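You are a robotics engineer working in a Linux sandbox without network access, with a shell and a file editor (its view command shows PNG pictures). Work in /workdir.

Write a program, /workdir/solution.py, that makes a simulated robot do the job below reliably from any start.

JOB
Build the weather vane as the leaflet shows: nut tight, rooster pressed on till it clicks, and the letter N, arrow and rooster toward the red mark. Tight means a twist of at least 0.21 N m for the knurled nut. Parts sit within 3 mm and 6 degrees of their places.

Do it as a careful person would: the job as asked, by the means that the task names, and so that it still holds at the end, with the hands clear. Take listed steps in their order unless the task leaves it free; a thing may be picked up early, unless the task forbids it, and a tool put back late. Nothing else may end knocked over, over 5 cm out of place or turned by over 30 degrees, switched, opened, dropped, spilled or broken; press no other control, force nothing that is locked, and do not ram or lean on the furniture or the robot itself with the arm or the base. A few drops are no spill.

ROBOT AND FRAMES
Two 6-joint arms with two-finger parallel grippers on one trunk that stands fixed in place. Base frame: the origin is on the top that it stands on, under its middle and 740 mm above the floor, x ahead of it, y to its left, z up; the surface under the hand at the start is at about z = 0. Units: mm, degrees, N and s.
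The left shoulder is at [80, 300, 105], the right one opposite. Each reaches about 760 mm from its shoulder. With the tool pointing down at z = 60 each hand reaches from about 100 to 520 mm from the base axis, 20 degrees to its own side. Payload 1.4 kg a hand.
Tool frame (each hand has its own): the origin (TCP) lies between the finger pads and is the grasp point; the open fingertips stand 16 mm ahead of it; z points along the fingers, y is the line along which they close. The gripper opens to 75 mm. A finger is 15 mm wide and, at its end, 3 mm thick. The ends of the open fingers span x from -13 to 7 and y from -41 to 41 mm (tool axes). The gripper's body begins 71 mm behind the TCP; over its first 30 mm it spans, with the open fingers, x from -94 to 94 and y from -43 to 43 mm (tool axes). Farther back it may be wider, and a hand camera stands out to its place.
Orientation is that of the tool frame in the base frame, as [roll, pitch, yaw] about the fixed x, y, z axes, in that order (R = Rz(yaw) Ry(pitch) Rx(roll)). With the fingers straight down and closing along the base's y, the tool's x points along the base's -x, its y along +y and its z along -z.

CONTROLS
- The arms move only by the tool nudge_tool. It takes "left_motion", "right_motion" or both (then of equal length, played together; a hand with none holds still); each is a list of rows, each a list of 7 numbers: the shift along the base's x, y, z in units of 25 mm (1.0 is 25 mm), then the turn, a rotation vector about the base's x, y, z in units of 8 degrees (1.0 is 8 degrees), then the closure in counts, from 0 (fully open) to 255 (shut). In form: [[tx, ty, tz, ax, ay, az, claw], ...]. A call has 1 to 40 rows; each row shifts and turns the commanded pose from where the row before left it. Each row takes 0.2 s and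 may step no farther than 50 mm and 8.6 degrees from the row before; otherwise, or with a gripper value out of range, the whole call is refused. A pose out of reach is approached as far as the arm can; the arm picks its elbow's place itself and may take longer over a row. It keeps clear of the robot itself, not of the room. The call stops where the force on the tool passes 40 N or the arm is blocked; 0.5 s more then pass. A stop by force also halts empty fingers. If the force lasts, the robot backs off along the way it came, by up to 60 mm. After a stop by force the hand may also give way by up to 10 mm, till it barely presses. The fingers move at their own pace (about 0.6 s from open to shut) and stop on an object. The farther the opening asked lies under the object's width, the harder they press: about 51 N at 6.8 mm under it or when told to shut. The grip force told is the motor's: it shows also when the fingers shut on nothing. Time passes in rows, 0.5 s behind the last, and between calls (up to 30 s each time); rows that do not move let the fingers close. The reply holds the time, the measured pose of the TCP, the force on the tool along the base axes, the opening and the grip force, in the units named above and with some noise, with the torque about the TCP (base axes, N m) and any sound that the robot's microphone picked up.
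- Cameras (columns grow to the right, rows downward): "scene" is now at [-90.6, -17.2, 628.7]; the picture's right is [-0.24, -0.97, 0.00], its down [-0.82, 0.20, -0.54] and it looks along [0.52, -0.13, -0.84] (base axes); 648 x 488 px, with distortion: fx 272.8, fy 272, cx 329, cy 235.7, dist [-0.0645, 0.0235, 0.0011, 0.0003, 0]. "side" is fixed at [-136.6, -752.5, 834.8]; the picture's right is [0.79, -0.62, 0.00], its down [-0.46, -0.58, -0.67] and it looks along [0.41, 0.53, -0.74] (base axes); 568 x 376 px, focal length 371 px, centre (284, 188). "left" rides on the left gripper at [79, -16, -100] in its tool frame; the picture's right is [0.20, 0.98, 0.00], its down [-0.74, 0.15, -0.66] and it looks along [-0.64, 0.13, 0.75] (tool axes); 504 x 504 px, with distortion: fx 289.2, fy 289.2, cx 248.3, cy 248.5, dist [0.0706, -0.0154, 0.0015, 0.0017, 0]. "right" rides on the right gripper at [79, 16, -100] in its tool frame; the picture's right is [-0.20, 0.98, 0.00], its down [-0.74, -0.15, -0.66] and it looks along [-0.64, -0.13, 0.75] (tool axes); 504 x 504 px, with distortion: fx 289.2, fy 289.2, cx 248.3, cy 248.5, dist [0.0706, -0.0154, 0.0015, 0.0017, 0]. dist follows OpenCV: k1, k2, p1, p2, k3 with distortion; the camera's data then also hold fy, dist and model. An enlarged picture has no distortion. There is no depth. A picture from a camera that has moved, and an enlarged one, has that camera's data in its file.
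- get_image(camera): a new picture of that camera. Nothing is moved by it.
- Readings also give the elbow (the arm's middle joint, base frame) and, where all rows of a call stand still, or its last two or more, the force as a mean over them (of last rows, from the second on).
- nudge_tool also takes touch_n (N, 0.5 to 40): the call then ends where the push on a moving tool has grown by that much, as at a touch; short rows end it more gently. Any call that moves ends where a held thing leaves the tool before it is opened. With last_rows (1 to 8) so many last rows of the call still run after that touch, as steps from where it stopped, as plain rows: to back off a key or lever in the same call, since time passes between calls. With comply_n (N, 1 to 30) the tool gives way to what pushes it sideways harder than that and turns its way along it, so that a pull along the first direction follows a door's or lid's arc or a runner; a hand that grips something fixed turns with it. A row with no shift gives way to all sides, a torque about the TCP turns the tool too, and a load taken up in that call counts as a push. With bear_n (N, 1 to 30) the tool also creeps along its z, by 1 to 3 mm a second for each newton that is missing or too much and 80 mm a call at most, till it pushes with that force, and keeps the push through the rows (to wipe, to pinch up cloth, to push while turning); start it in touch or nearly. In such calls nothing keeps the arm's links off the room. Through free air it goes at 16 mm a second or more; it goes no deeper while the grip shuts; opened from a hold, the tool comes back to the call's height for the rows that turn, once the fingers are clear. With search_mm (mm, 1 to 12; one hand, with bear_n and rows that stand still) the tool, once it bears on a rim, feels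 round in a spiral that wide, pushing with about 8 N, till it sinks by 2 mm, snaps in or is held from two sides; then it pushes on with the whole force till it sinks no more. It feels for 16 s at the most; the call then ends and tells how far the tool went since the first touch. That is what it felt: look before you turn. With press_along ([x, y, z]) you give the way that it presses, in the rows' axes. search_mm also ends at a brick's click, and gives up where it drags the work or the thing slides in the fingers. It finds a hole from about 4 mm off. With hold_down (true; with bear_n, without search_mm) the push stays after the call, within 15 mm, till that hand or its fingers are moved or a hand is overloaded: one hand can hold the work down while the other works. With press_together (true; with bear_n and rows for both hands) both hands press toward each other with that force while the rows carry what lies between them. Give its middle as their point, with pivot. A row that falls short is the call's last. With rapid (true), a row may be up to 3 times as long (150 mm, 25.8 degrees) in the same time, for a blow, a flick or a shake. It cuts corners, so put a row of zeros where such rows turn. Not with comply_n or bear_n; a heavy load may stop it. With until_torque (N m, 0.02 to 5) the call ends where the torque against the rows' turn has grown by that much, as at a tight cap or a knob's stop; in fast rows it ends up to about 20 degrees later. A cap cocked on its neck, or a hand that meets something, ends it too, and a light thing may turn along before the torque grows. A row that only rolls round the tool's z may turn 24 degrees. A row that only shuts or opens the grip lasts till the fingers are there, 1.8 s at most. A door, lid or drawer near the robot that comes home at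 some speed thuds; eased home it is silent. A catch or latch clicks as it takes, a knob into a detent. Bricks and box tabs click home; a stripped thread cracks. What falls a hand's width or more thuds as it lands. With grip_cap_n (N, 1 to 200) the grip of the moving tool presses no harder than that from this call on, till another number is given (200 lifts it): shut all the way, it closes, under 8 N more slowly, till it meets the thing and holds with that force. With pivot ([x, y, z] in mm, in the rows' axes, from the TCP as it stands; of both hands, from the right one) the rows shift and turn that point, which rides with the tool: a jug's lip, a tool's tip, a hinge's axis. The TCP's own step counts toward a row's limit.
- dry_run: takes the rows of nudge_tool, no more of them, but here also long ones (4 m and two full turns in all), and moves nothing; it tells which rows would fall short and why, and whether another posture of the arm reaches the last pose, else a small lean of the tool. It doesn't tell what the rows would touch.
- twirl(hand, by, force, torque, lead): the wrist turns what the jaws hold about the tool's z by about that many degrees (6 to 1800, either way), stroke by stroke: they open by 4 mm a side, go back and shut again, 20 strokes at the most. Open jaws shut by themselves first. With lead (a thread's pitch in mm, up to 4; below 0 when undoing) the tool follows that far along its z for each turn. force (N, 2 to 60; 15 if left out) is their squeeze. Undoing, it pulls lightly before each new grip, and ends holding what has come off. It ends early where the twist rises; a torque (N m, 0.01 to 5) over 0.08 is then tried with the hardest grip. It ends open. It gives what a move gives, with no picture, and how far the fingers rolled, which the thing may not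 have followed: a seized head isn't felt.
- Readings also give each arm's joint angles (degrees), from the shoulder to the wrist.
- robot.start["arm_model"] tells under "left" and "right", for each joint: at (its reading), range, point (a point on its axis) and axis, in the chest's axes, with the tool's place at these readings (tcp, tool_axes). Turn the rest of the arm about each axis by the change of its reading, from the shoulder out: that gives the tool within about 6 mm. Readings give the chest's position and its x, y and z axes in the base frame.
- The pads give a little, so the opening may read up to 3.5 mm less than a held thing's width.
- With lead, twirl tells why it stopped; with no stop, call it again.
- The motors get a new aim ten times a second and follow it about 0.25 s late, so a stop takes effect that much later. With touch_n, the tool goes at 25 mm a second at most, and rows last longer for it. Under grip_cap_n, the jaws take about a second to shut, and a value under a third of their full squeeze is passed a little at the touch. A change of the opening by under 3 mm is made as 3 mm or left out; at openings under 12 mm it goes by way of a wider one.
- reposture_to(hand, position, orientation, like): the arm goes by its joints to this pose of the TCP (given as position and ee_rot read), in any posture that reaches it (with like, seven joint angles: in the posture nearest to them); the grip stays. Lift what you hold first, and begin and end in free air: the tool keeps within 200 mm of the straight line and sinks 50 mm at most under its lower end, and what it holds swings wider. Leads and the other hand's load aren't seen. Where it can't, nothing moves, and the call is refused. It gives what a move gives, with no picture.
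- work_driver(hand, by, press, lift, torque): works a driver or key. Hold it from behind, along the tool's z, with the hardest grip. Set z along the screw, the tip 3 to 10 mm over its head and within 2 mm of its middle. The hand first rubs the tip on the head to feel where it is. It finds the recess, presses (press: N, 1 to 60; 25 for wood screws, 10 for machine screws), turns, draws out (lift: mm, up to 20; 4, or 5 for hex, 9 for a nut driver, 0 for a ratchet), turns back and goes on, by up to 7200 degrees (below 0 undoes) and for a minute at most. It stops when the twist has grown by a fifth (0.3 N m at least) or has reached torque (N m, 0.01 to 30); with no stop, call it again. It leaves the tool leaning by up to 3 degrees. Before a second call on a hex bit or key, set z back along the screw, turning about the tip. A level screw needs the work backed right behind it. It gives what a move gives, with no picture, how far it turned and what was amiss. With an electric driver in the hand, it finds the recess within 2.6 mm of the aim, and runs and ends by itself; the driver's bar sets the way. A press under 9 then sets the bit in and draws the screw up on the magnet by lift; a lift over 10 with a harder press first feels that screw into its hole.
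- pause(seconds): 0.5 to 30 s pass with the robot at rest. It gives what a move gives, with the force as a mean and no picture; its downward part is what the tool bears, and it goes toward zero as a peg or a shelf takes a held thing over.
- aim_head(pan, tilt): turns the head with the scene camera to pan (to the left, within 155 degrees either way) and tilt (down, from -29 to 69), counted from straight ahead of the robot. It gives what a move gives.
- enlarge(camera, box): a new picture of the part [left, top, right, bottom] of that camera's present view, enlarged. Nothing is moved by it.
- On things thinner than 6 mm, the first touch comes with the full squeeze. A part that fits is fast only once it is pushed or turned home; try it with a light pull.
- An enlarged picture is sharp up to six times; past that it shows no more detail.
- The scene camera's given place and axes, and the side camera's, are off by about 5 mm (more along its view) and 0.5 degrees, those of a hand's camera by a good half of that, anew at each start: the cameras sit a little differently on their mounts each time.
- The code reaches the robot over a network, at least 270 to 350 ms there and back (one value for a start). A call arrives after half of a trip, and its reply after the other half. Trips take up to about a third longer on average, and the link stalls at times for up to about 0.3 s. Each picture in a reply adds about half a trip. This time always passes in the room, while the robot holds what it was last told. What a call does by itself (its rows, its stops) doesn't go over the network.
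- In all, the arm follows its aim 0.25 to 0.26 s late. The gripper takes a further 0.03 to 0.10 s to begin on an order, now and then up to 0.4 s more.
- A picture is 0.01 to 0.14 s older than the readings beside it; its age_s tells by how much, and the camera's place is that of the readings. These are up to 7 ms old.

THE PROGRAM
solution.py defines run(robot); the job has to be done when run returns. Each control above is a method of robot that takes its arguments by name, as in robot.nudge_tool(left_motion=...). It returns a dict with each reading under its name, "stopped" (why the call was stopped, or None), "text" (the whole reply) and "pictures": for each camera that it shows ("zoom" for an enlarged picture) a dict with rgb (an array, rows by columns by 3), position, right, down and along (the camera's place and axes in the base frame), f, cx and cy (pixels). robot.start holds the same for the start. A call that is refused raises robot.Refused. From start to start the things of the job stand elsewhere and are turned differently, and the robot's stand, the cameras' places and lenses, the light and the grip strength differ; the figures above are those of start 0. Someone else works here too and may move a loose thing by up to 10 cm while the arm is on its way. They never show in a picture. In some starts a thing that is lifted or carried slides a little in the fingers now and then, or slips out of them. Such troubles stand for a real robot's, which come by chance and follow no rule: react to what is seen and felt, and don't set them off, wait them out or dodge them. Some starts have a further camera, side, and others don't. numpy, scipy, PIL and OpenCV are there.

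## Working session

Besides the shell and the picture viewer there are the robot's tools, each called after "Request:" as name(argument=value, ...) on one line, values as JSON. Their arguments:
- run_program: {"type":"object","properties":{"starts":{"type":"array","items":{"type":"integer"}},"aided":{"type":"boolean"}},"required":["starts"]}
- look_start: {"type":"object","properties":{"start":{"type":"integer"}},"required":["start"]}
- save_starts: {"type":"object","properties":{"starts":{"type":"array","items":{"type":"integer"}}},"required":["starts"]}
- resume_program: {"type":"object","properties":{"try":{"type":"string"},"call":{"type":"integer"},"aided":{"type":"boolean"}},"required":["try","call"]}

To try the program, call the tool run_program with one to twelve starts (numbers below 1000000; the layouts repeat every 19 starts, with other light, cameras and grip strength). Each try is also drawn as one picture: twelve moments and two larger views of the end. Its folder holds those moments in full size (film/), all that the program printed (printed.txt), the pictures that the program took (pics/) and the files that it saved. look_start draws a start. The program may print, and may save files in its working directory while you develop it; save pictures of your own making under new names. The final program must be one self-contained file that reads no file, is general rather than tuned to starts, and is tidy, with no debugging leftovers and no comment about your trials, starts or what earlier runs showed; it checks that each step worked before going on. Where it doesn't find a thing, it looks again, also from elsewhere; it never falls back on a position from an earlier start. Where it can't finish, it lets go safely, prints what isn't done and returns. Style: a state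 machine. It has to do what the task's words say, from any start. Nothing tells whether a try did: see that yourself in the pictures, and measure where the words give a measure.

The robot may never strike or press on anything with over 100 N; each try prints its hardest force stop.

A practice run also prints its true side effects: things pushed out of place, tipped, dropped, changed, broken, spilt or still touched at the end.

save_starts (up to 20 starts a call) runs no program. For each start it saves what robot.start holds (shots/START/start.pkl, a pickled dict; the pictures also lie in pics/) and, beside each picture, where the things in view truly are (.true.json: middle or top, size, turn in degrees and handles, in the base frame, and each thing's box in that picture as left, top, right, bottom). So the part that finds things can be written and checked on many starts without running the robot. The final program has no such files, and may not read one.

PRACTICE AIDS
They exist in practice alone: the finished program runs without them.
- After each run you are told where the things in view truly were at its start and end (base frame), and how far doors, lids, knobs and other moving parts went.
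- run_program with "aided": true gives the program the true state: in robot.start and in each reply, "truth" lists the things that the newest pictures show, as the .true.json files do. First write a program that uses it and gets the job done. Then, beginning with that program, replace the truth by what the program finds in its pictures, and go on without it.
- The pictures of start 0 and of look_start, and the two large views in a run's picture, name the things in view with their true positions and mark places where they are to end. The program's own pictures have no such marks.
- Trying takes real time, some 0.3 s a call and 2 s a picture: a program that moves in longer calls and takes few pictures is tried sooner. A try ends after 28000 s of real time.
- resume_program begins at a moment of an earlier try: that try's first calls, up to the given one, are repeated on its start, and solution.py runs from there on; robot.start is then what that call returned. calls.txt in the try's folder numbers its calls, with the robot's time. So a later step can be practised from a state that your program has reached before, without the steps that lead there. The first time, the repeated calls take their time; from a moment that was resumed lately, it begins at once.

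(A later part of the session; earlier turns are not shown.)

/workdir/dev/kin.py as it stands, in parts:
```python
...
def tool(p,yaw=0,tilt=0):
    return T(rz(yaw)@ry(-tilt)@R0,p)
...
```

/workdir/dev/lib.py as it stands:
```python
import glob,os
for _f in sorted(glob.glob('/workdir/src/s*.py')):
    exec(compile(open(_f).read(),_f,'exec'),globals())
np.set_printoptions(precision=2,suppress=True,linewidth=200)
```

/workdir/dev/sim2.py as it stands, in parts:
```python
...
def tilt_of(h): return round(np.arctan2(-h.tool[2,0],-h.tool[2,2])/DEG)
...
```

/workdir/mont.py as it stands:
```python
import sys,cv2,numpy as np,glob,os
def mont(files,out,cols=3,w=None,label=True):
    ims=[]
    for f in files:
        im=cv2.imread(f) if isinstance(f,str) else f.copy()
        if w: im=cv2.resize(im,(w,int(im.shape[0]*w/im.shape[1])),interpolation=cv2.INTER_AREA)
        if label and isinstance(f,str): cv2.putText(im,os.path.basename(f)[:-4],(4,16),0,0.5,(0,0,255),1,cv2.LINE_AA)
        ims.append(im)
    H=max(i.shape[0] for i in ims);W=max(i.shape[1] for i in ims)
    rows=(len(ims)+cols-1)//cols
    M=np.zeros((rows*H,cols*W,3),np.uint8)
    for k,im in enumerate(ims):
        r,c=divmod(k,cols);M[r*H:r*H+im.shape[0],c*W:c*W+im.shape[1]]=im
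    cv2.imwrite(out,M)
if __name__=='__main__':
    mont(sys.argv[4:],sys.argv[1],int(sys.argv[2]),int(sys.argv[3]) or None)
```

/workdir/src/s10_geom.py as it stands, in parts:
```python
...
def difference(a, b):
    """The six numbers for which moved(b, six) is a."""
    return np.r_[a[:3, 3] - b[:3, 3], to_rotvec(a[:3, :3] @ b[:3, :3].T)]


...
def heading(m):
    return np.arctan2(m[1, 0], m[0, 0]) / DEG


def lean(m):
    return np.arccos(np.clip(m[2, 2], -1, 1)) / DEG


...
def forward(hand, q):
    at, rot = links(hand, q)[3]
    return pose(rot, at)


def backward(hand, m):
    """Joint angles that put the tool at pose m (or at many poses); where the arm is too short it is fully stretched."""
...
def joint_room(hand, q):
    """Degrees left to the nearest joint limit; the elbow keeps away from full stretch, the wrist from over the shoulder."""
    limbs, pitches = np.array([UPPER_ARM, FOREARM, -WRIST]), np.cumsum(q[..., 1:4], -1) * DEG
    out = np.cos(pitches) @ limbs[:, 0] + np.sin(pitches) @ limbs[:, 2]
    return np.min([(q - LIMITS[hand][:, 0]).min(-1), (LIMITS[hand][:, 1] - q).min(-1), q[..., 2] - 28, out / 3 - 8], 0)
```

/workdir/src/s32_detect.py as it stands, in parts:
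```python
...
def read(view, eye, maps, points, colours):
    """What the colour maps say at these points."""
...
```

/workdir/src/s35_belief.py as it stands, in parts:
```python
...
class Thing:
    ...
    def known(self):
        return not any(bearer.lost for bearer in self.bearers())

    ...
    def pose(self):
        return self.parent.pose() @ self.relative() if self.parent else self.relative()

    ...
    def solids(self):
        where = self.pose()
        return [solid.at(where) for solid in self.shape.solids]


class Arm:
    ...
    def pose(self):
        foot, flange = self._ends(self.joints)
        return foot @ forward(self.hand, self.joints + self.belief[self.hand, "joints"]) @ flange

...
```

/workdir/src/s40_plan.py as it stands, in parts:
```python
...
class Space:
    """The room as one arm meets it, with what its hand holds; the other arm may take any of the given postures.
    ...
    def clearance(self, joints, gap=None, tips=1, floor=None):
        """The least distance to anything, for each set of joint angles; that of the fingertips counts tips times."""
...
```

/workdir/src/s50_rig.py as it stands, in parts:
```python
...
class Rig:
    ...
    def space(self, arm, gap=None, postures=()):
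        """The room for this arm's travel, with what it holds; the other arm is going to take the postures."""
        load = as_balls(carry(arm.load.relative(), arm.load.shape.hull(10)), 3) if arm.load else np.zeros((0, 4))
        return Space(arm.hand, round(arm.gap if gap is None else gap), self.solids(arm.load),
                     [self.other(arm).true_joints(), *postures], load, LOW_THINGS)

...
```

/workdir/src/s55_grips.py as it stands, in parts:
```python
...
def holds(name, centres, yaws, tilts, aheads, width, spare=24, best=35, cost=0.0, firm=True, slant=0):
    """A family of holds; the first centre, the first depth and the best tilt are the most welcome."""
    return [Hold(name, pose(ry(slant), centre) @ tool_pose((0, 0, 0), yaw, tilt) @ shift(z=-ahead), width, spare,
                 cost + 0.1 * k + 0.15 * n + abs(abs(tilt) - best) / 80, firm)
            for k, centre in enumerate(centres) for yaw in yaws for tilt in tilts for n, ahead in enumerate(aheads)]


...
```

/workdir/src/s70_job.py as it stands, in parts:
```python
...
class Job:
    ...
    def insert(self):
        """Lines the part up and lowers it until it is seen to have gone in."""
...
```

```bash
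cd /workdir && cat > /tmp/t.py <<'EOT'
import sys;sys.path.insert(0,'/workdir/dev')
from harness import *
np.set_printoptions(precision=1,suppress=True,linewidth=200)
for f in ['runs/045_start116/ck_0577_choose_arrow.pkl','runs/045_start135/ck_0646_choose_arrow.pkl']:
    job,name,n=pickle.load(open(f,'rb'));rig=job.rig
    for t in rig.things.values(): t.shape=SHAPES[t.name]
    job.todo=[PARTS[p.name] for p in job.todo]
    for n in ['arrow','stand','can','holder','rooster','leaflet']:
        t=rig.things[n];print(n,t.known(),t.pose()[:3,3],heading(t.pose()),lean(t.pose()))
    w=job.way()
    for arm,e in w.source.items():
        fin=np.isfinite(e.bounds)
        print(arm.hand,'reachable',fin.sum(),'of',len(fin))
        out=[]
        for k in np.flatnonzero(fin):
            h=e.holds[k]
            n=np.argmin(e.costs[k])
            cl=e.space.clearance(e.joints[k,n],h.opening,4).min()
            # culprit
            cul=[]
            for nm,t in rig.things.items():
                if nm=='arrow' or not t.solids(): continue
                s=Space(arm.hand,75,t.solids(),floor=-1000);cul.append((s.clearance(e.joints[k,n],h.opening,4).min(),nm))
            out.append((round(cl,1),tilt_of(h),h.width,h.tool[:3,3].round(),round(h.tightness,1),round(e.costs[k,n],1),[(round(a,1),b) for a,b in sorted(cul)[:2]]))
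        for o in sorted(out,key=lambda o:-o[0])[:12]: print('  ',o)
EOT
python3 /tmp/t.py 2>&1 | sed 's/np.float64//g' | cut -c1-200; sed -n 1,100p src/s35_belief.py | grep -n "solids" -A16 | head -60
```

```text
arrow True [553.3 238.1  -0.3] -122.76575001706159 2.172766407303675
stand True [528. 202.   0.] 75.0 0.0
can True [815. 325.   0.] 29.999999999999996 0.0
holder True [326.3 308.   -0. ] -99.96179332206016 0.1958347794881598
rooster True [379.  349.3  25.9] -102.11042459495191 2.3360206767044205
leaflet True [ 590.3 -348.8    0. ] -96.0 0.0
right reachable 5 of 180
   ((-64.7), 82, 21.7, array([ 6., -0., 23.]), inf, (0.0), [((-64.7), 'can'), ((-55.6), 'large ball')])
   ((-65.0), 74, 21.7, array([ 6., -0., 24.]), inf, (0.0), [((-65.0), 'can'), ((-44.3), 'small ball')])
   ((-71.2), 90, 21.7, array([ 6., -0., 22.]), inf, (0.0), [((-65.9), 'can'), ((-52.9), 'large ball')])
   ((-72.5), 70, 21.7, array([ 6., -0., 24.]), inf, (0.1), [((-72.5), 'can'), ((-40.1), 'small ball')])
   ((-105.8), 104, 21.7, array([ 6., -0., 21.]), inf, (0.4), [((-68.8), 'can'), ((-45.0), 'base')])
left reachable 47 of 180
   ((2.9), 50, 21.8, array([-0., -7., 45.]), 0, (0.1), [((2.9), 'rooster'), ((5.0), 'can')])
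   ((0.9), 54, 21.8, array([-0., -7., 44.]), 0, (0.1), [((0.9), 'rooster'), ((11.7), 'can')])
   ((-0.4), 58, 21.8, array([-0., -8., 44.]), 0, (0.1), [((-0.4), 'rooster'), ((15.9), 'holder')])
   ((-0.5), 62, 21.8, array([-0., -8., 43.]), 0, (0.1), [((-0.5), 'rooster'), ((4.4), 'holder')])
   ((-1.6), 46, 21.8, array([-0., -6., 45.]), 0, (0.1), [((-1.6), 'can'), ((5.8), 'rooster')])
   ((-5.9), 66, 21.8, array([-0., -8., 43.]), 0, (0.1), [((-4.5), 'holder'), ((2.8), 'rooster')])
   ((-8.2), 42, 21.8, array([-0., -6., 46.]), 0, (0.1), [((-8.2), 'can'), ((9.5), 'rooster')])
   ((-14.8), 38, 21.8, array([-0., -6., 46.]), 0, (0.1), [((-14.8), 'can'), ((13.9), 'rooster')])
   ((-15.1), 70, 21.8, array([-0., -8., 42.]), 0, (0.1), [((-5.6), 'holder'), ((-3.8), 'rooster')])
   ((-21.3), 34, 21.8, array([-0., -5., 46.]), 0, (0.1), [((-21.3), 'can'), ((21.2), 'rooster')])
   ((-24.1), 74, 21.8, array([-0., -9., 41.]), 0, (0.1), [((-19.4), 'rooster'), ((-18.0), 'holder')])
   ((-27.7), 30, 21.8, array([-0., -4., 47.]), 0, (0.0), [((-27.7), 'can'), ((27.6), 'E')])
arrow True [557.5 232.4  -0.2] -123.35557292301428 2.2002983052807035
stand True [528. 182.   0.] 59.99999999999999 0.0
can True [755. 310.   0.] -90.00000000000001 0.0
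holder True [333.  302.7   0.1] -101.14037989314933 0.33850167236861833
rooster True [387.  343.2  25.9] -101.07955274347785 0.09675294596979356
leaflet True [ 585.3 -357.7    0. ] -94.0 0.0
right reachable 5 of 180
   ((-39.2), 70, 21.7, array([ 6., -0., 24.]), inf, (0.2), [((-39.2), 'nut'), ((-39.2), 'small ball')])
   ((-43.4), 74, 21.7, array([ 6., -0., 24.]), inf, (0.0), [((-43.4), 'small ball'), ((-30.1), 'mast')])
   ((-55.0), 82, 21.7, array([ 6., -0., 23.]), inf, (0.0), [((-53.3), 'large ball'), ((-41.8), 'cross')])
   ((-71.0), 90, 21.7, array([ 6., -0., 22.]), inf, (0.0), [((-51.5), 'large ball'), ((-42.9), 'sleeve')])
   ((-105.6), 104, 21.7, array([ 6., -0., 21.]), inf, (0.4), [((-44.5), 'base'), ((-39.6), 'stand')])
left reachable 47 of 180
   ((27.1), 30, 21.8, array([-0., -4., 47.]), 0, (0.0), [((27.1), 'E'), ((27.1), 'N')])
   ((26.0), 26, 21.8, array([-0., -4., 47.]), 0, (0.0), [((26.0), 'E'), ((26.0), 'N')])
   ((26.0), 26, 21.7, array([ 3., -0., 27.]), 0, (1.2), [((26.0), 'E'), ((26.0), 'N')])
   ((25.7), -14, 21.7, array([ 1.,  0., 28.]), 0, (1.8), [((25.7), 'E'), ((25.7), 'N')])
   ((25.7), 30, 21.7, array([ 3., -0., 27.]), 0, (0.6), [((25.7), 'E'), ((25.7), 'N')])
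   ((25.6), 18, 21.8, array([-0., -3., 48.]), 0, (0.9), [((25.6), 'E'), ((25.6), 'N')])
   ((25.6), 34, 21.7, array([ 3., -0., 27.]), 0, (0.4), [((25.6), 'E'), ((25.6), 'N')])
   ((25.6), 38, 21.7, array([ 4., -0., 27.]), 0, (0.3), [((25.6), 'E'), ((25.6), 'N')])
   ((25.5), 22, 21.8, array([-0., -3., 47.]), 0, (0.0), [((25.5), 'E'), ((25.5), 'N')])
   ((25.1), 42, 21.7, array([ 4., -0., 26.]), 0, (0.3), [((25.1), 'stand'), ((25.6), 'E')])
   ((24.9), -18, 21.7, array([ 2.,  0., 28.]), 0, (1.2), [((24.9), 'stand'), ((25.7), 'E')])
   ((24.2), -20, 7.6, array([-46.,   0.,  30.]), 0, (1.3), [((24.2), 'stand'), ((25.8), 'E')])
```

```bash
cd /workdir && cat src/s32_detect.py; ls shots | wc -l; ls shots | tr '\n' ' '; ls dev
```

```text
# ---------------------------------------------------------------- searching a picture by colours

def probes(colour, weight, points, frame=np.eye(4)):
    """Points of a thing that should show a colour or, with a negative weight, should not."""
    points = carry(frame, np.reshape(points, (-1, 3)))
    return np.c_[points, np.full(len(points), colour), np.full(len(points), weight / len(points))]


def circle(radius, z, count=8, start=0):
    return rz(start + np.arange(count) * 360 / count)[..., 0] * radius + z * UP


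def grid(*axes):
    return np.stack(np.meshgrid(*axes, indexing="ij"), -1).reshape(-1, len(axes)).astype(float)


class Pattern:
    """How a thing on the table is known by its colours: one point that must match, the turns to try, more points."""

    def __init__(self, colour, point, turns, spacing, *more):
        self.colour, self.point, self.turns, self.spacing, self.probes = colour, np.array(point), turns, spacing, np.vstack(more)


def round_pattern(colour, radius, z, clear):
    return Pattern(colour, (0, 0, z), [0], 2, probes(colour, 2, circle(0.65 * radius, z)),
                   probes(colour, -1, circle(clear, z, 12)), probes(TABLE, 0.7, circle(clear + 5, z, 12)))


PATTERNS = {
    "base": Pattern(BLACK, (0, 0, 35), range(0, 360, 5), 4, probes(BLACK, 1, circle(27, 19)),
                    probes(RED, 1, [(47, 12, 14), (47, -12, 14), (68, 0, 14)]),
                    probes(WOOD, 2, grid((-76, -55, -25, 0, 25, 55, 76), (-58, 58), 14)),
                    probes(WOOD, -1, np.vstack([grid((-70, 0, 70), (-80, 80), 7), grid((-98, 98), (-50, 0, 50), 7)]))),
    "holder": Pattern(WOOD, (0, 0, 10), range(0, 360, 4), 6, probes(WOOD, 2, grid((-115, -60, 0, 60, 115), (-68, 0, 68), 10)),
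                      probes(WOOD, -2, np.vstack([grid((-140, 140), (-50, 0, 50), 5), grid((-90, -30, 30, 90), -90, 5)]))),
    "can": Pattern(GREEN, (0, 0, 100), range(0, 360, 10), 15, probes(GREEN, 2, grid((-85, 0, 85), 0, (10, 70, 140))),
                   probes(GREEN, 1, grid((-40, 0, 40), (-60, 60), 10)), probes(TABLE, 2, grid((-110, -60, 0, 60, 110), -105, 0)),
                   probes(GREEN, 1, [(-150, 0, 85), (-190, 0, 120), (-230, 0, 165), (20, 0, 285), (130, 0, 150)]),
                   probes(GREEN, -1, [(150, 0, 10), (-150, 0, 10), (-110, 0, 240)])),
    "leaflet": Pattern(WOOD, carry(SHEET, (-150, 212, 0)), range(-180, 0, 2), 5,
                       probes(WOOD, 3, [(-182, 218, 0), (-140, 215, 0), (82, 225, 0), (111, 258, 0), (31, 172, 0), (2, 141, 0),
                                        (102, 58, 0), (142, 58, 0), (102, 32, 0), (142, 32, 0), (-39, 20, 0)], SHEET),
                       probes(WOOD, -3, np.vstack([grid((-100, 30, 70, 180), 45, 0),
                                                   grid((-195, -110, -40, 45, 125), 240, 0)]), SHEET)),
    "stand": Pattern(WOOD, (0, 0, 10), range(0, 180, 15), 4, probes(WOOD, 2, grid((-27, 0, 27), (-22, 22), 10)),
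                     probes(WOOD, -2, circle(56, 5)), probes(COPPER, -1, circle(15, 10)), probes(TABLE, 1, circle(60, 0))),
    "cross": Pattern(BLACK, (0, 0, 12), range(0, 90, 3), 3, probes(BLACK, 2, circle(85, 9, 4)),
                     probes(BLACK, 1, [circle(r, 4, 4) for r in (30, 50, 65)]),
                     probes(BLACK, -2, [circle(r, 4, 4, 45) for r in (45, 85)])),
    "arrow": Pattern(BLACK, (0, 0, 24), range(0, 360, 3), 3, probes(BLACK, 2, grid((-95, -75, -45, 40, 65, 98, 110), 0, 24)),
                     probes(BLACK, 1, grid((-108, -85, 0), 0, (11, 38))), probes(BLACK, -0.5, grid((75, 125), 0, (8, 41))),
                     probes(BLACK, -2, grid((-100, -45, 45, 70, 125), (-30, 30), 24))),
    "large ball": round_pattern(COPPER, 30, 25, 42), "small ball": round_pattern(COPPER, 20, 16, 27),
    "sleeve": round_pattern(BLACK, 14, 12, 30), "nut": round_pattern(BRASS, 15, 7, 26)}
LOOKS = {"rooster": probes(COPPER, 1, [(-10, 0, 42), (5, 0, 36), (22, 0, 59), (-25, 0, 62)]),
         **{name: probes(BRASS, 0.5, grid(0, 0, (10, 29))) for name in LETTER_OUTLINES}}


def uncovered(view, eye, faces):
    """Which pixels show none of these faces."""
    free = view.valid.copy()
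    corners = carry(inverse(eye), faces)
    for triangle in view.project(corners[corners[..., 2].min(1) > 10]):
        cv2.fillConvexPoly(free, np.clip(triangle, -9999, 9999).astype(np.int32), 0)
    return free


def colour_maps(view, eye, free):
    """For each colour, how much each pixel speaks for (1) or against (-1) it; the table's colour counts as neutral."""
    def above(value, limit, soft):
        return np.clip((value - limit) / soft, -1, 1)

    spots = carry(inverse(eye), grid(np.arange(50, 600, 10), np.arange(-600, 500, 10), 0))
    spots = view.project(spots[spots[:, 2] > 20])
    x, y = spots[view.shows(spots)].astype(int).T
    table = view.rgb[y, x][free[y, x] > 0]
    table = table if len(table) > 50 else view.rgb.reshape(-1, 3)
    bright = table[table.sum(1, dtype=int) >= np.percentile(table.sum(1, dtype=int), 30)]
    if (bright.max(1) < 250).mean() > 0.05:
        bright = bright[bright.max(1) < 250]
    tone = np.log((cv2.GaussianBlur(view.rgb.astype(np.float32), (0, 0), 0.6) + 8) / (np.median(bright, 0) + 8))
    light, red, yellow = tone.mean(-1), tone[..., 0] - tone[..., 1], tone[..., 1] - tone[..., 2]
    maps = np.zeros((TABLE + 1,) + free.shape, np.float32)
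    maps[BLACK] = np.minimum(above(-light, 0.6, 0.25), above(-np.abs(red), -0.2, 0.08))
    maps[COPPER] = np.minimum(above(red, 0.23, 0.08), above(yellow, 0.15, 0.1))
    maps[BRASS] = np.minimum(above(yellow - np.maximum(red, 0), 0.2, 0.08), above(red, -0.2, 0.05))
    maps[WOOD] = np.minimum(above(red + yellow, 0.18, 0.1), above(red, 0.03, 0.05))
    maps[RED] = above(red - yellow, 0.28, 0.1)
    maps[GREEN] = np.minimum(above(-red, 0.25, 0.1), above(-light, 0.2, 0.2))
    maps[TABLE] = np.minimum(above(light, -0.5, 0.2), above(-np.hypot(red, yellow), -0.2, 0.06))
    maps[STEEL] = np.minimum(above(np.abs(light - cv2.blur(light, (15, 15))), 0.08, 0.04), maps[TABLE])
    return maps


def read(view, eye, maps, points, colours):
    """What the colour maps say at these points."""
    seen = carry(inverse(eye), points)
    pixels = view.project(seen)
    inside = view.shows(pixels, 1) & (seen[..., 2] > 20)
    x, y = np.moveaxis(np.where(inside[..., None], pixels + 0.5, 0).astype(int), -1, 0)
    return maps[colours, y, x] * inside


def shoulder_distance(spots):
    return np.min([norm(spots - shoulder) for shoulder in SHOULDER.values()], 0)


def outside(solids, spots):
    return np.min([solid.distance(spots) for solid in solids], 0) > 5


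def candidates(view, eye, maps, pattern, reach, more=(), count=3):
    """The best places on the table for a pattern, with more probes if any, as (score, pose); a full match scores 1."""
    spots = grid(range(-100, 950, pattern.spacing), range(-950, 950, pattern.spacing), pattern.point[2])
    spots = spots[(read(view, eye, maps, spots, pattern.colour) > 0.1) & (shoulder_distance(spots) < reach)]
    spots = spots[outside(STAND, spots)]
    if not len(spots):
        return []
    points, colours, weights = np.split(np.vstack([pattern.probes, *more]), (3, 4), 1)
    scores = np.array([read(view, eye, maps, spots[:, None] + (points - pattern.point) @ rz(turn).T, colours[:, 0].astype(int))
                       @ weights[:, 0] for turn in pattern.turns]) / np.abs(weights).sum()
    found = []
    while len(found) < count and scores.max() > 0.25:
        best = np.argwhere(scores > scores.max() - 1e-3)
        turn, spot = best[len(best) // 2]
        rot = rz(pattern.turns[turn])
        found.append((float(scores[turn, spot]), pose(rot, spots[spot] - rot @ pattern.point)))
        scores[:, norm(spots - spots[spot]) < 35] = 0
    return found


19
0 1 10 11 12 13 14 15 16 17 18 2 3 4 5 6 7 8 9 __pycache__
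bp.py
c1.py
c2.py
c3.py
cal15.py
d1.py
d2.py
d3.py
d4.py
d5.py
d6.py
d7.py
d8.py
d9.py
dd.py
devrob.py
drops.py
dv.py
e1.py
ed.py
f1.py
f2.py
f3.py
f4.py
f5.py
f6.py
final.sh
h1.py
h2.py
harness.py
kin.py
lib.py
lint.py
lying.pkl
lying_N.pkl
m1.py
m2.py
mk.sh
mv.py
new59.py
oldfit.py
p1.py
p2.py
p3.py
p4.py
q1.py
q2.py
q3.py
q4.py
r1.py
r2.py
r3.py
refit.py
sim.py
sim2.py
sol_dev.py
st1.py
st2.py
st3.py
st4.py
t1.py
t2.py
t3.py
t4.py
t5.py
t6.py
t7.py
u1.py
u2.py
u3.py
u4.py
u5.py
u6.py
u7.py
u8.py
```

```bash
cd /workdir && cat src/s35_belief.py
```

```text
# ---------------------------------------------------------------- what is believed about the robot and the things

class Belief:
    """Jointly Gaussian knowledge of named groups of six numbers (mm and degrees)."""

    def __init__(self):
        self.mean, self.covariance, self.places, self.used = np.zeros(0), np.zeros((0, 0)), {}, set()

    def __getitem__(self, name):
        self.used.add(name)
        return self.mean[self.places[name]]

    def fade(self, name, share, spread):
        """Keeps only a share of what is known about a group; the rest is drawn anew with this spread."""
        if name not in self.places:
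            self.places[name] = slice(len(self.mean), len(self.mean) + 6)
            self.mean, self.covariance = np.pad(self.mean, (0, 6)), np.pad(self.covariance, (0, 6))
        place = self.places[name]
        self.mean[place] *= share
        self.covariance[place] *= share
        self.covariance[:, place] *= share
        self.loosen(name, np.multiply(spread, np.sqrt(1 - share ** 2)))

    def loosen(self, name, spread, axes=np.eye(3)):
        """Adds this spread, along and about the given axes, to a group."""
        root = np.kron(np.eye(2), axes) * spread
        self.covariance[self.places[name], self.places[name]] += root @ root.T

    def slopes(self, function):
        """The pose that the function gives, and how it changes with each number."""
        self.used = set()
        value, slopes = function(), np.zeros((6, len(self.mean)))
        for k in [k for name in self.used for k in range(len(self.mean))[self.places[name]]]:
            self.mean[k] += 1e-3
            other = function()
            self.mean[k] -= 1e-3
            turn = other[:3, :3] @ value[:3, :3].T
            slopes[:, k] = np.r_[other[:3, 3] - value[:3, 3], turn[[2, 0, 1], [1, 2, 0]] / DEG] * 1e3
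        return value, slopes

    def expect(self, function):
        value, slopes = self.slopes(function)
        return value, slopes @ self.covariance @ slopes.T

    def redefine(self, name, slopes):
        """The group now stands for the deviation of another quantity, which has these slopes."""
        change = np.eye(len(self.mean))
        change[self.places[name]] = slopes
        self.covariance = change @ self.covariance @ change.T
        self.mean[self.places[name]] = 0

    def learn(self, function, seen, information, pull=np.zeros(6), noise=np.zeros((6, 6))):
        """Takes in that the function's pose was seen at this pose, with this information and remaining pull."""
        before = self.mean.copy()
        for _ in range(4):
            value, slopes = self.slopes(function)
            off = difference(value, seen) + slopes @ (before - self.mean)
            link = self.covariance @ slopes.T
            gain = link @ np.linalg.inv(np.eye(6) + information @ (slopes @ link + noise))
            step = before + gain @ (pull - information @ off) - self.mean
            self.mean += step
            if np.abs(step).max() < 0.7:
                break
        self.covariance -= gain @ information @ link.T
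        self.covariance = (self.covariance + self.covariance.T) / 2


ON_TABLE = np.array([8, 8, 0.2, 0.15, 0.15, 4])


class Thing:
    """A thing whose pose is believed relative to its parent: the table (None), another thing or an arm."""

    def __init__(self, belief, name):
        self.belief, self.name, self.shape = belief, name, SHAPES[name]
        self.evidence = 0  # edge points that pictures have shown, less those that they have failed to show
        self.forget()

    def put(self, parent, anchor, spread, entry=0):
        """The thing is at the anchor, give or take the spread in its parent's axes, and comes free when lifted by entry."""
        self.parent, self.anchor, self.entry, self.lost = parent, anchor, entry, False
        self.belief.fade(self.name, 0, 0)
        self.belief.loosen(self.name, spread, anchor[:3, :3].T)

    def forget(self):
        self.put(None, shift(z=-2000), ON_TABLE)
        self.lost, self.hint = True, 0

    def suspect(self, where, hint):
        """A lost thing is kept where most speaks for it, so that the arms avoid that place and look at it."""
        if hint > self.hint:
            self.anchor, self.hint = where, hint

    def known(self):
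        return not any(bearer.lost for bearer in self.bearers())

    def relative(self):
        return self.anchor @ twist(self.belief[self.name])

    def pose(self):
        return self.parent.pose() @ self.relative() if self.parent else self.relative()

    def pass_to(self, parent, symmetry=np.eye(4)):
        """Changes the parent, or the choice among frames in which the thing looks the same, and keeps what is known."""
        def relative():
            return (inverse(parent.pose()) @ self.pose() if parent else self.pose()) @ symmetry

        anchor = relative()
        self.belief.redefine(self.name, self.belief.slopes(lambda: inverse(anchor) @ relative())[1])
        self.parent, self.anchor = parent, anchor

    def bearers(self):
        """The things that this one rests on, from below, and then itself."""
        return (self.parent.bearers() if isinstance(self.parent, Thing) else []) + [self]

    def points(self):
        return carry(self.pose(), self.shape.hull())

    def solids(self):
        where = self.pose()
        return [solid.at(where) for solid in self.shape.solids]


class Arm:
    """An arm's readings, and the errors that lie between them and where its tool and camera truly are."""
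    DRIFT = (1.2, 1.2, 1.2, 0.25, 0.25, 0.25)

    def __init__(self, belief, hand, reply):
        self.belief, self.hand, self.claw = belief, hand, 0
        self.load, self.grasp = None, 0  # what the hand holds, and the gap at which it took it
        self.update(reply)
        self.looked, self.aim = self.joints, self.read
        for name, spread in (("joints", (1.5, 1.5, 1.5, 2, 2.5, 2.5)), ("foot", (2, 2, 2, 0.5, 0.5, 0.5)),
                             ("flange", (2.5, 2.5, 4, 0.3, 0.3, 0.3)), ("drift", self.DRIFT)):
            belief.fade((hand, name), 0, spread)

    def update(self, reply):
        roll, pitch, yaw = reply[self.hand + "_ee_rot"]
        self.set_read(pose(rz(yaw) @ ry(pitch) @ rx(roll), reply[self.hand + "_position"]))
        self.gap = reply[self.hand + "_finger_gap"]
        self.force = np.array(reply.get(self.hand + "_mean force") or reply[self.hand + "_contact_force"], float)
        self.torque = np.array(reply[self.hand + "_torque"], float)

    def holding(self):
        return self.gap > max(self.grasp - 6, 2)

    def set_read(self, read):
        self.read, self.joints = read, backward(self.hand, read)

    def memory(self, joints):
        """How much of the error found at the last look still holds at these joint angles."""
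        return np.exp(-(norm(joints - self.looked) / 45) ** 2)

    def refresh(self):
        """Before a look: the error that no model explains has changed with the posture."""
        if norm(self.joints - self.looked) > 0.3:
            self.belief.fade((self.hand, "drift"), 0.98 * self.memory(self.joints), self.DRIFT)
            self.looked = self.joints

    def _ends(self, joints):
        foot = shift(*SHOULDER[self.hand])
        return (foot @ twist(self.belief[self.hand, "foot"]) @ inverse(foot),
                twist(self.belief[self.hand, "flange"] + self.belief[self.hand, "drift"] * self.memory(joints)))

    def pose(self):
        foot, flange = self._ends(self.joints)
        return foot @ forward(self.hand, self.joints + self.belief[self.hand, "joints"]) @ flange

    def joints_for(self, where):
        """The joint readings at which the tool truly has this pose."""
        joints = self.looked
        for _ in range(2):
            foot, flange = self._ends(joints)
            joints = backward(self.hand, inverse(foot) @ where @ inverse(flange)) - self.belief[self.hand, "joints"]
        return joints

    def room(self, poses):
        """Degrees left to the nearest joint limit, for many poses of the tool."""
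        foot, flange = self._ends(self.joints)
        joints = backward(self.hand, inverse(foot) @ poses @ inverse(flange))
        return joint_room(self.hand, joints - self.belief[self.hand, "joints"])

    def reading_for(self, where):
        return forward(self.hand, self.joints_for(where))

    def true_joints(self):
        return backward(self.hand, self.pose())

    def faces(self):
        frames = [pose(rot, at) for at, rot in links(self.hand, self.true_joints())]
        return np.vstack([carry(frame, faces) for frame, faces in zip(frames, (*ARM_FACES, hand_faces(self.hand, self.gap)))])


class Camera:
    """The scene camera, or one that rides on an arm."""

    def __init__(self, belief, name, picture, arm=None):
        self.belief, self.name, self.arm = belief, name, arm
        view = View(picture)
        self.mount = inverse(arm.read) @ view.given if arm else view.given
        self.size, self.distortion = view.size, np.array(picture.get("dist", np.zeros(5)), float)
        self.matrix = np.r_[np.c_[np.diag(view.focal), view.centre], [(0, 0, 1)]]
        belief.fade((name, "mount"), 0, (2.7, 2.7, 5, 0.5, 0.5, 0.5) if arm else (5, 5, 9, 0.5, 0.5, 0.5))

    def seat(self):
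        return self.mount @ twist(self.belief[self.name, "mount"])

    def pose(self):
        return self.arm.pose() @ self.seat() if self.arm else self.seat()

    def pixels(self, points):
        """Where points appear in the full, distorted picture."""
        seen = carry(inverse(self.pose()), points)
        rays = np.c_[np.clip(seen[:, :2] / np.maximum(seen[:, 2:], 1), -1.5, 1.5), np.ones(len(seen))]
        return cv2.projectPoints(rays, np.zeros(3), np.zeros(3), self.matrix, self.distortion)[0][:, 0]

    def box(self, points, margin):
        """The part of the picture that holds these points with a margin (mm) around them."""
        pixels = np.clip(self.pixels(points), 0, self.size)
        low, high = pixels.min(0), pixels.max(0)
        spare = 2 * margin * self.matrix[0, 0] / norm(np.mean(points, 0) - self.pose()[:3, 3])
        size = np.clip(((high - low + spare) / self.size).max(), 1 / 6, 1) * self.size
        corner = np.clip((low + high - size) / 2, 0, self.size - size)
        return [float(value) for value in (*corner, *(corner + size))]
```

```bash
cd /workdir && ls runs/045_start116/pics | grep scene | head -20 | tr '\n' ' '; ls -d runs/*/pics | tr '\n' ' '; ls shots/2 shots/2/pics; python3 - <<'EOT'
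import json,glob
for i in range(19):
    f=glob.glob('/workdir/shots/%d/pics/*scene*.true.json'%i)[0]
    d=json.load(open(f));d=d if isinstance(d,list) else d.get('things',d)
    print(i,[(t['name'][-8:],t.get('middle'),t.get('turn',t.get('turned')),t.get('size')) for t in d if 'can' in t['name']])
EOT
```

```text
000_scene.json 000_scene.png 005_scene.json 005_scene.png 018_scene.json 018_scene.png 020_scene.json 020_scene.png 025_scene.json 025_scene.png 027_scene.json 027_scene.png 029_scene.json 029_scene.png 036_scene.json 036_scene.png 038_scene.json 038_scene.png 040_scene.json 040_scene.png runs/043_start114/pics runs/043_start115/pics runs/043_start116/pics runs/043_start117/pics runs/043_start118/pics runs/043_start119/pics runs/043_start120/pics runs/043_start121/pics runs/044_start116/pics runs/045_start116/pics runs/045_start122/pics runs/045_start123/pics runs/045_start135/pics shots/2:
pics
start.pkl

shots/2/pics:
000_left.json
000_left.png
000_left.true.json
000_right.json
000_right.png
000_right.true.json
000_scene.json
000_scene.png
000_scene.true.json
000_side.json
000_side.png
000_side.true.json
0 [('ring can', None, None, [459.0, 148.0, 302.0])]
1 [('ring can', None, None, [459.0, 148.0, 302.0])]
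2 [('ring can', None, None, [459.0, 148.0, 302.0])]
3 [('ring can', None, None, [459.0, 148.0, 302.0])]
4 [('ring can', None, None, [459.0, 148.0, 302.0])]
5 [('ring can', None, None, [459.0, 148.0, 302.0])]
6 [('ring can', None, None, [459.0, 148.0, 302.0])]
7 []
8 [('ring can', None, None, [459.0, 148.0, 302.0])]
9 [('ring can', None, None, [459.0, 148.0, 302.0])]
10 [('ring can', None, None, [459.0, 148.0, 302.0])]
11 [('ring can', None, None, [459.0, 148.0, 302.0])]
12 [('ring can', None, None, [459.0, 148.0, 302.0])]
13 [('ring can', None, None, [459.0, 148.0, 302.0])]
14 [('ring can', None, None, [459.0, 148.0, 302.0])]
15 [('ring can', None, None, [459.0, 148.0, 302.0])]
16 [('ring can', None, None, [459.0, 148.0, 302.0])]
17 [('ring can', None, None, [459.0, 148.0, 302.0])]
18 [('ring can', None, None, [459.0, 148.0, 302.0])]
```

```bash
cd /workdir && python3 - <<'EOT'
import json,glob
for i in range(19):
    f=glob.glob('/workdir/shots/%d/pics/*side*.true.json'%i)+glob.glob('/workdir/shots/%d/pics/*scene*.true.json'%i)
    o=[]
    for g in f:
        d=json.load(open(g));d=d if isinstance(d,list) else d.get('things',d)
        o+=[t for t in d if 'can' in t['name']]
    print(i,{k:v for k,v in o[0].items() if k not in('name','size','box')} if o else None)
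EOT
cd runs/045_start116/pics; python3 /workdir/mont.py /workdir/v/a.png 3 520 005_scene.png 018_scene.png 020_scene.png 025_scene.png 027_scene.png 029_scene.png
```

```text
0 {'centre': [690.0, 300.0, 151.0], 'yaw': -85.0, 'tilt': 0, 'foot_top_z': [0.0, 302.0], 'handles': [[699.0, 200.0, 289.0]]}
1 {'centre': [690.0, 250.0, 151.0], 'yaw': -85.0, 'tilt': 0, 'foot_top_z': [0.0, 302.0], 'handles': [[699.0, 150.0, 289.0]]}
2 {'centre': [740.0, 400.0, 151.0], 'yaw': -85.0, 'tilt': 0, 'foot_top_z': [0.0, 302.0], 'handles': [[749.0, 300.0, 289.0]]}
3 {'centre': [382.0, 382.0, 151.0], 'yaw': -40.0, 'tilt': 0, 'foot_top_z': [0.0, 302.0], 'handles': [[459.0, 317.0, 289.0]]}
4 {'centre': [740.0, 100.0, 151.0], 'yaw': -85.0, 'tilt': 0, 'foot_top_z': [0.0, 302.0], 'handles': [[749.0, 0.0, 289.0]]}
5 {'centre': [690.0, 150.0, 151.0], 'yaw': -85.0, 'tilt': 0, 'foot_top_z': [0.0, 302.0], 'handles': [[699.0, 50.0, 289.0]]}
6 {'centre': [740.0, 200.0, 151.0], 'yaw': -85.0, 'tilt': 0, 'foot_top_z': [0.0, 302.0], 'handles': [[749.0, 100.0, 289.0]]}
7 None
8 {'centre': [740.0, 300.0, 151.0], 'yaw': -85.0, 'tilt': 0, 'foot_top_z': [0.0, 302.0], 'handles': [[749.0, 200.0, 289.0]]}
9 {'centre': [740.0, 300.0, 151.0], 'yaw': -85.0, 'tilt': 0, 'foot_top_z': [0.0, 302.0], 'handles': [[749.0, 200.0, 289.0]]}
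10 {'centre': [740.0, 300.0, 151.0], 'yaw': -85.0, 'tilt': 0, 'foot_top_z': [0.0, 302.0], 'handles': [[749.0, 200.0, 289.0]]}
11 {'centre': [690.0, 250.0, 151.0], 'yaw': -85.0, 'tilt': 0, 'foot_top_z': [0.0, 302.0], 'handles': [[699.0, 150.0, 289.0]]}
12 {'centre': [740.0, 450.0, 151.0], 'yaw': -85.0, 'tilt': 0, 'foot_top_z': [0.0, 302.0], 'handles': [[749.0, 350.0, 289.0]]}
13 {'centre': [740.0, 300.0, 151.0], 'yaw': -85.0, 'tilt': 0, 'foot_top_z': [0.0, 302.0], 'handles': [[749.0, 200.0, 289.0]]}
14 {'centre': [740.0, 400.0, 151.0], 'yaw': -85.0, 'tilt': 0, 'foot_top_z': [0.0, 302.0], 'handles': [[749.0, 300.0, 289.0]]}
15 {'centre': [740.0, 400.0, 151.0], 'yaw': -85.0, 'tilt': 0, 'foot_top_z': [0.0, 302.0], 'handles': [[749.0, 300.0, 289.0]]}
16 {'centre': [740.0, 400.0, 151.0], 'yaw': -85.0, 'tilt': 0, 'foot_top_z': [0.0, 302.0], 'handles': [[749.0, 300.0, 289.0]]}
17 {'centre': [740.0, 300.0, 151.0], 'yaw': -85.0, 'tilt': 0, 'foot_top_z': [0.0, 302.0], 'handles': [[749.0, 200.0, 289.0]]}
18 {'centre': [740.0, 200.0, 151.0], 'yaw': -85.0, 'tilt': 0, 'foot_top_z': [0.0, 302.0], 'handles': [[749.0, 100.0, 289.0]]}
```

View /workdir/v/a.png

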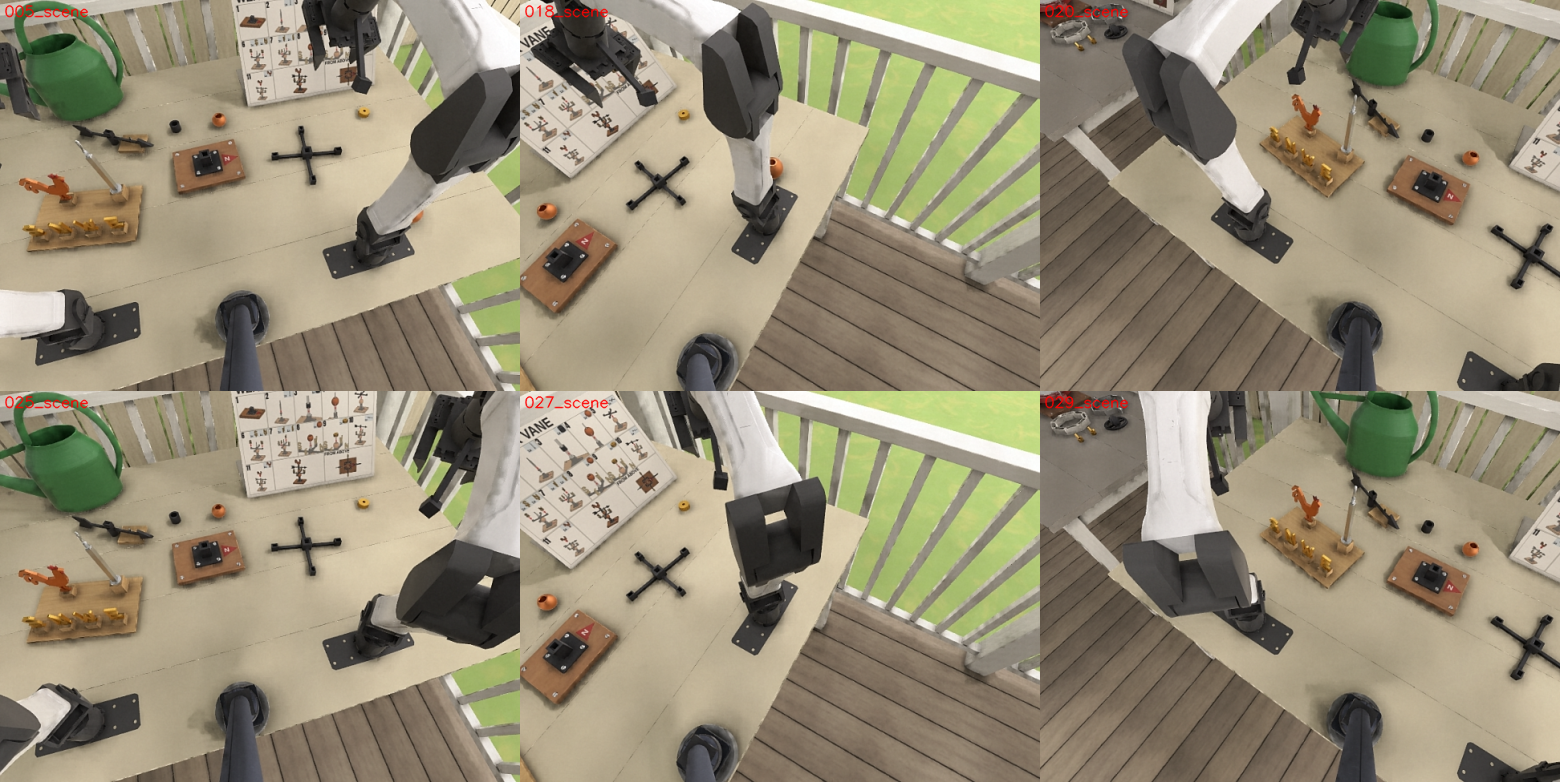

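```bash
cd /workdir && cat > solution.py <<'EOT'
import sys;sys.path.insert(0,'/workdir/dev')
from harness import *
def run(robot):
    print(robot.start['text'][-1500:])
    s=robot.start
    r,p,y=s['left_ee_rot'];read=pose(rz(y)@ry(p)@rx(r),s['left_position'])
    q=backward('left',read);print('mine',q.round(1),'room',joint_room('left',q))
    for name,d in dict(back=-read[:3,2],up=UP).items():
        print(name,robot.dry_run(left_motion=[[*map(float,d*0.3),0,0,0,0]]*6)['text'][-500:])
    goal=np.array((40,*FOLDED),float)
    way=[forward('left',x) for x in np.linspace(q,goal,40)]
    rows=[[*map(float,np.r_[d[:3]/25,d[3:]/8]),0] for d in (difference(b,a) for a,b in zip(way,way[1:]))]
    print('joint',robot.dry_run(left_motion=rows)['text'][-700:])
EOT
```

```text
(no output)
```

Request:
resume_program(try="043_start116", call=610)

```text
start 116: the program ran to its end; ended at 1341 s after 3 calls; force stops 0; side effects: none; picture: runs/046_start116/film.png
truly, at the start (base frame, mm): vane mast middle [355.0, 221.0, 115.0], turned -100.0 degrees; spacer sleeve middle [550.0, 65.0, 13.0], turned -175.0 degrees; large copper ball middle [116.0, -426.0, 25.0], turned 173.0 degrees; compass cross middle [353.0, -260.0, 12.0], turned -10.0 degrees; north letter middle [285.0, 345.0, 41.0], turned -100.0 degrees; east letter middle [264.0, 226.0, 41.0], turned -100.0 degrees; south letter middle [295.0, 404.0, 41.0], turned -100.0 degrees; west letter middle [275.0, 285.0, 41.0], turned -100.0 degrees; small copper ball middle [537.0, -60.0, 16.0], turned 86.0 degrees; vane arrow middle [548.0, 236.0, 24.0], turned -122.0 degrees; knurled nut middle [455.0, -481.0, 7.0], turned 153.0 degrees; copper rooster middle [378.0, 358.0, 70.0],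 turned -100.0 degrees; letter holder middle [324.0, 307.0, 22.0], turned -100.0 degrees; arrow stand middle [527.0, 189.0, 16.0], turned -105.0 degrees; weather vane leaflet middle [667.0, -368.0, 133.0], turned -92.0 degrees; porch watering can middle [740.0, 400.0, 151.0], turned -85.0 degrees
truly, at the end (base frame, mm): vane mast middle [390.0, 0.0, 128.0], turned -180.0 degrees; spacer sleeve middle [390.0, 0.0, 73.0], turned 178.0 degrees; large copper ball middle [390.0, 0.0, 111.0], turned -100.0 degrees; compass cross middle [390.0, 1.0, 148.0], turned 0.0 degrees; north letter middle [389.0, -85.0, 169.0], turned -90.0 degrees; east letter middle [305.0, 1.0, 169.0], turned 0.0 degrees; south letter middle [390.0, 85.0, 169.0], turned -90.0 degrees; west letter middle [475.0, 0.0, 169.0], turned -180.0 degrees; small copper ball middle [389.0, 0.0, 176.0], turned 102.0 degrees; vane arrow middle [548.0, 236.0, 24.0], turned -121.0 degrees; knurled nut middle [390.0, 0.0, 199.0], turned -150.0 degrees; copper rooster middle [378.0, 359.0, 70.0], turned -100.0 degrees; arrow stand middle [527.0, 189.0, 16.0], turned -105.0 degrees; letter holder middle [324.0, 308.0, 22.0], turned -100.0 degrees; porch watering can middle [740.0, 400.0, 151.0], turned -85.0 degrees
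t: 1339.6
left_position: [466.4, 143.6, 141.7]
left_ee_rot: [176.3, 6.8, 80.5]
left_contact_force: [-1.1, 0.2, 1.2]
left_torque: [-0.05, 0.02, 0.04]
left_finger_gap: 15.6
left_finger_force: 0.1
left_joint angles: [24.5, 37.9, 0.0, 49.3, 87.5, 84.4, -74.5]
left_elbow: [226.2, 224.0, 313.0]
left hand out of reach, approached as far as the arm can: row 3 (row 3: joint 4 at its end (1 is at the shoulder); short by 15.0 mm and 5.0 degrees)
right_position: [247.1, -460.6, 301.6]
right_ee_rot: [179.7, 46.1, 142.7]
right_contact_force: [0.4, 0.2, 1.3]
right_torque: [-0.02, -0.01, -0.03]
right_finger_gap: 75.0
right_finger_force: 0.0
right_joint angles: [-42.9, -25.5, 0.0, 90.8, 68.7, 85.7, -3.9]
right_elbow: [-9.1, -236.0, 343.0]
left joints allow a turn about the tool's z of: [40.0, 0.0]
chest position: [0.2, -0.2, 105.0]
chest axes: [[1.0, 0.0, 0.0], [0.0, 1.0, 0.0], [0.0, 0.0, 1.0]]
head pan, tilt: [0.1, 45.0]
mine [-24.5  37.8  49.5  87.4  -5.6 -74.5] room 0.612848896349135
back left hand would fall short: row 1, 2, 3, 4, 5, 6 (row 1: joint 4 at its end (1 is at the shoulder); short by 5.0 mm and 0.0 degrees; no clear posture reaches the last pose from here; it does with the tool turned by [9.0, -12.0, 2.0] degrees about the base axes)
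up left hand would fall short: row 1, 2, 3, 4, 5, 6 (row 1: joint 4 at its end (1 is at the shoulder); short by 5.0 mm and 0.0 degrees; no clear posture reaches the last pose from here; it does with the tool turned by [9.0, -12.0, 2.0] degrees about the base axes)
joint every row is in reach
```

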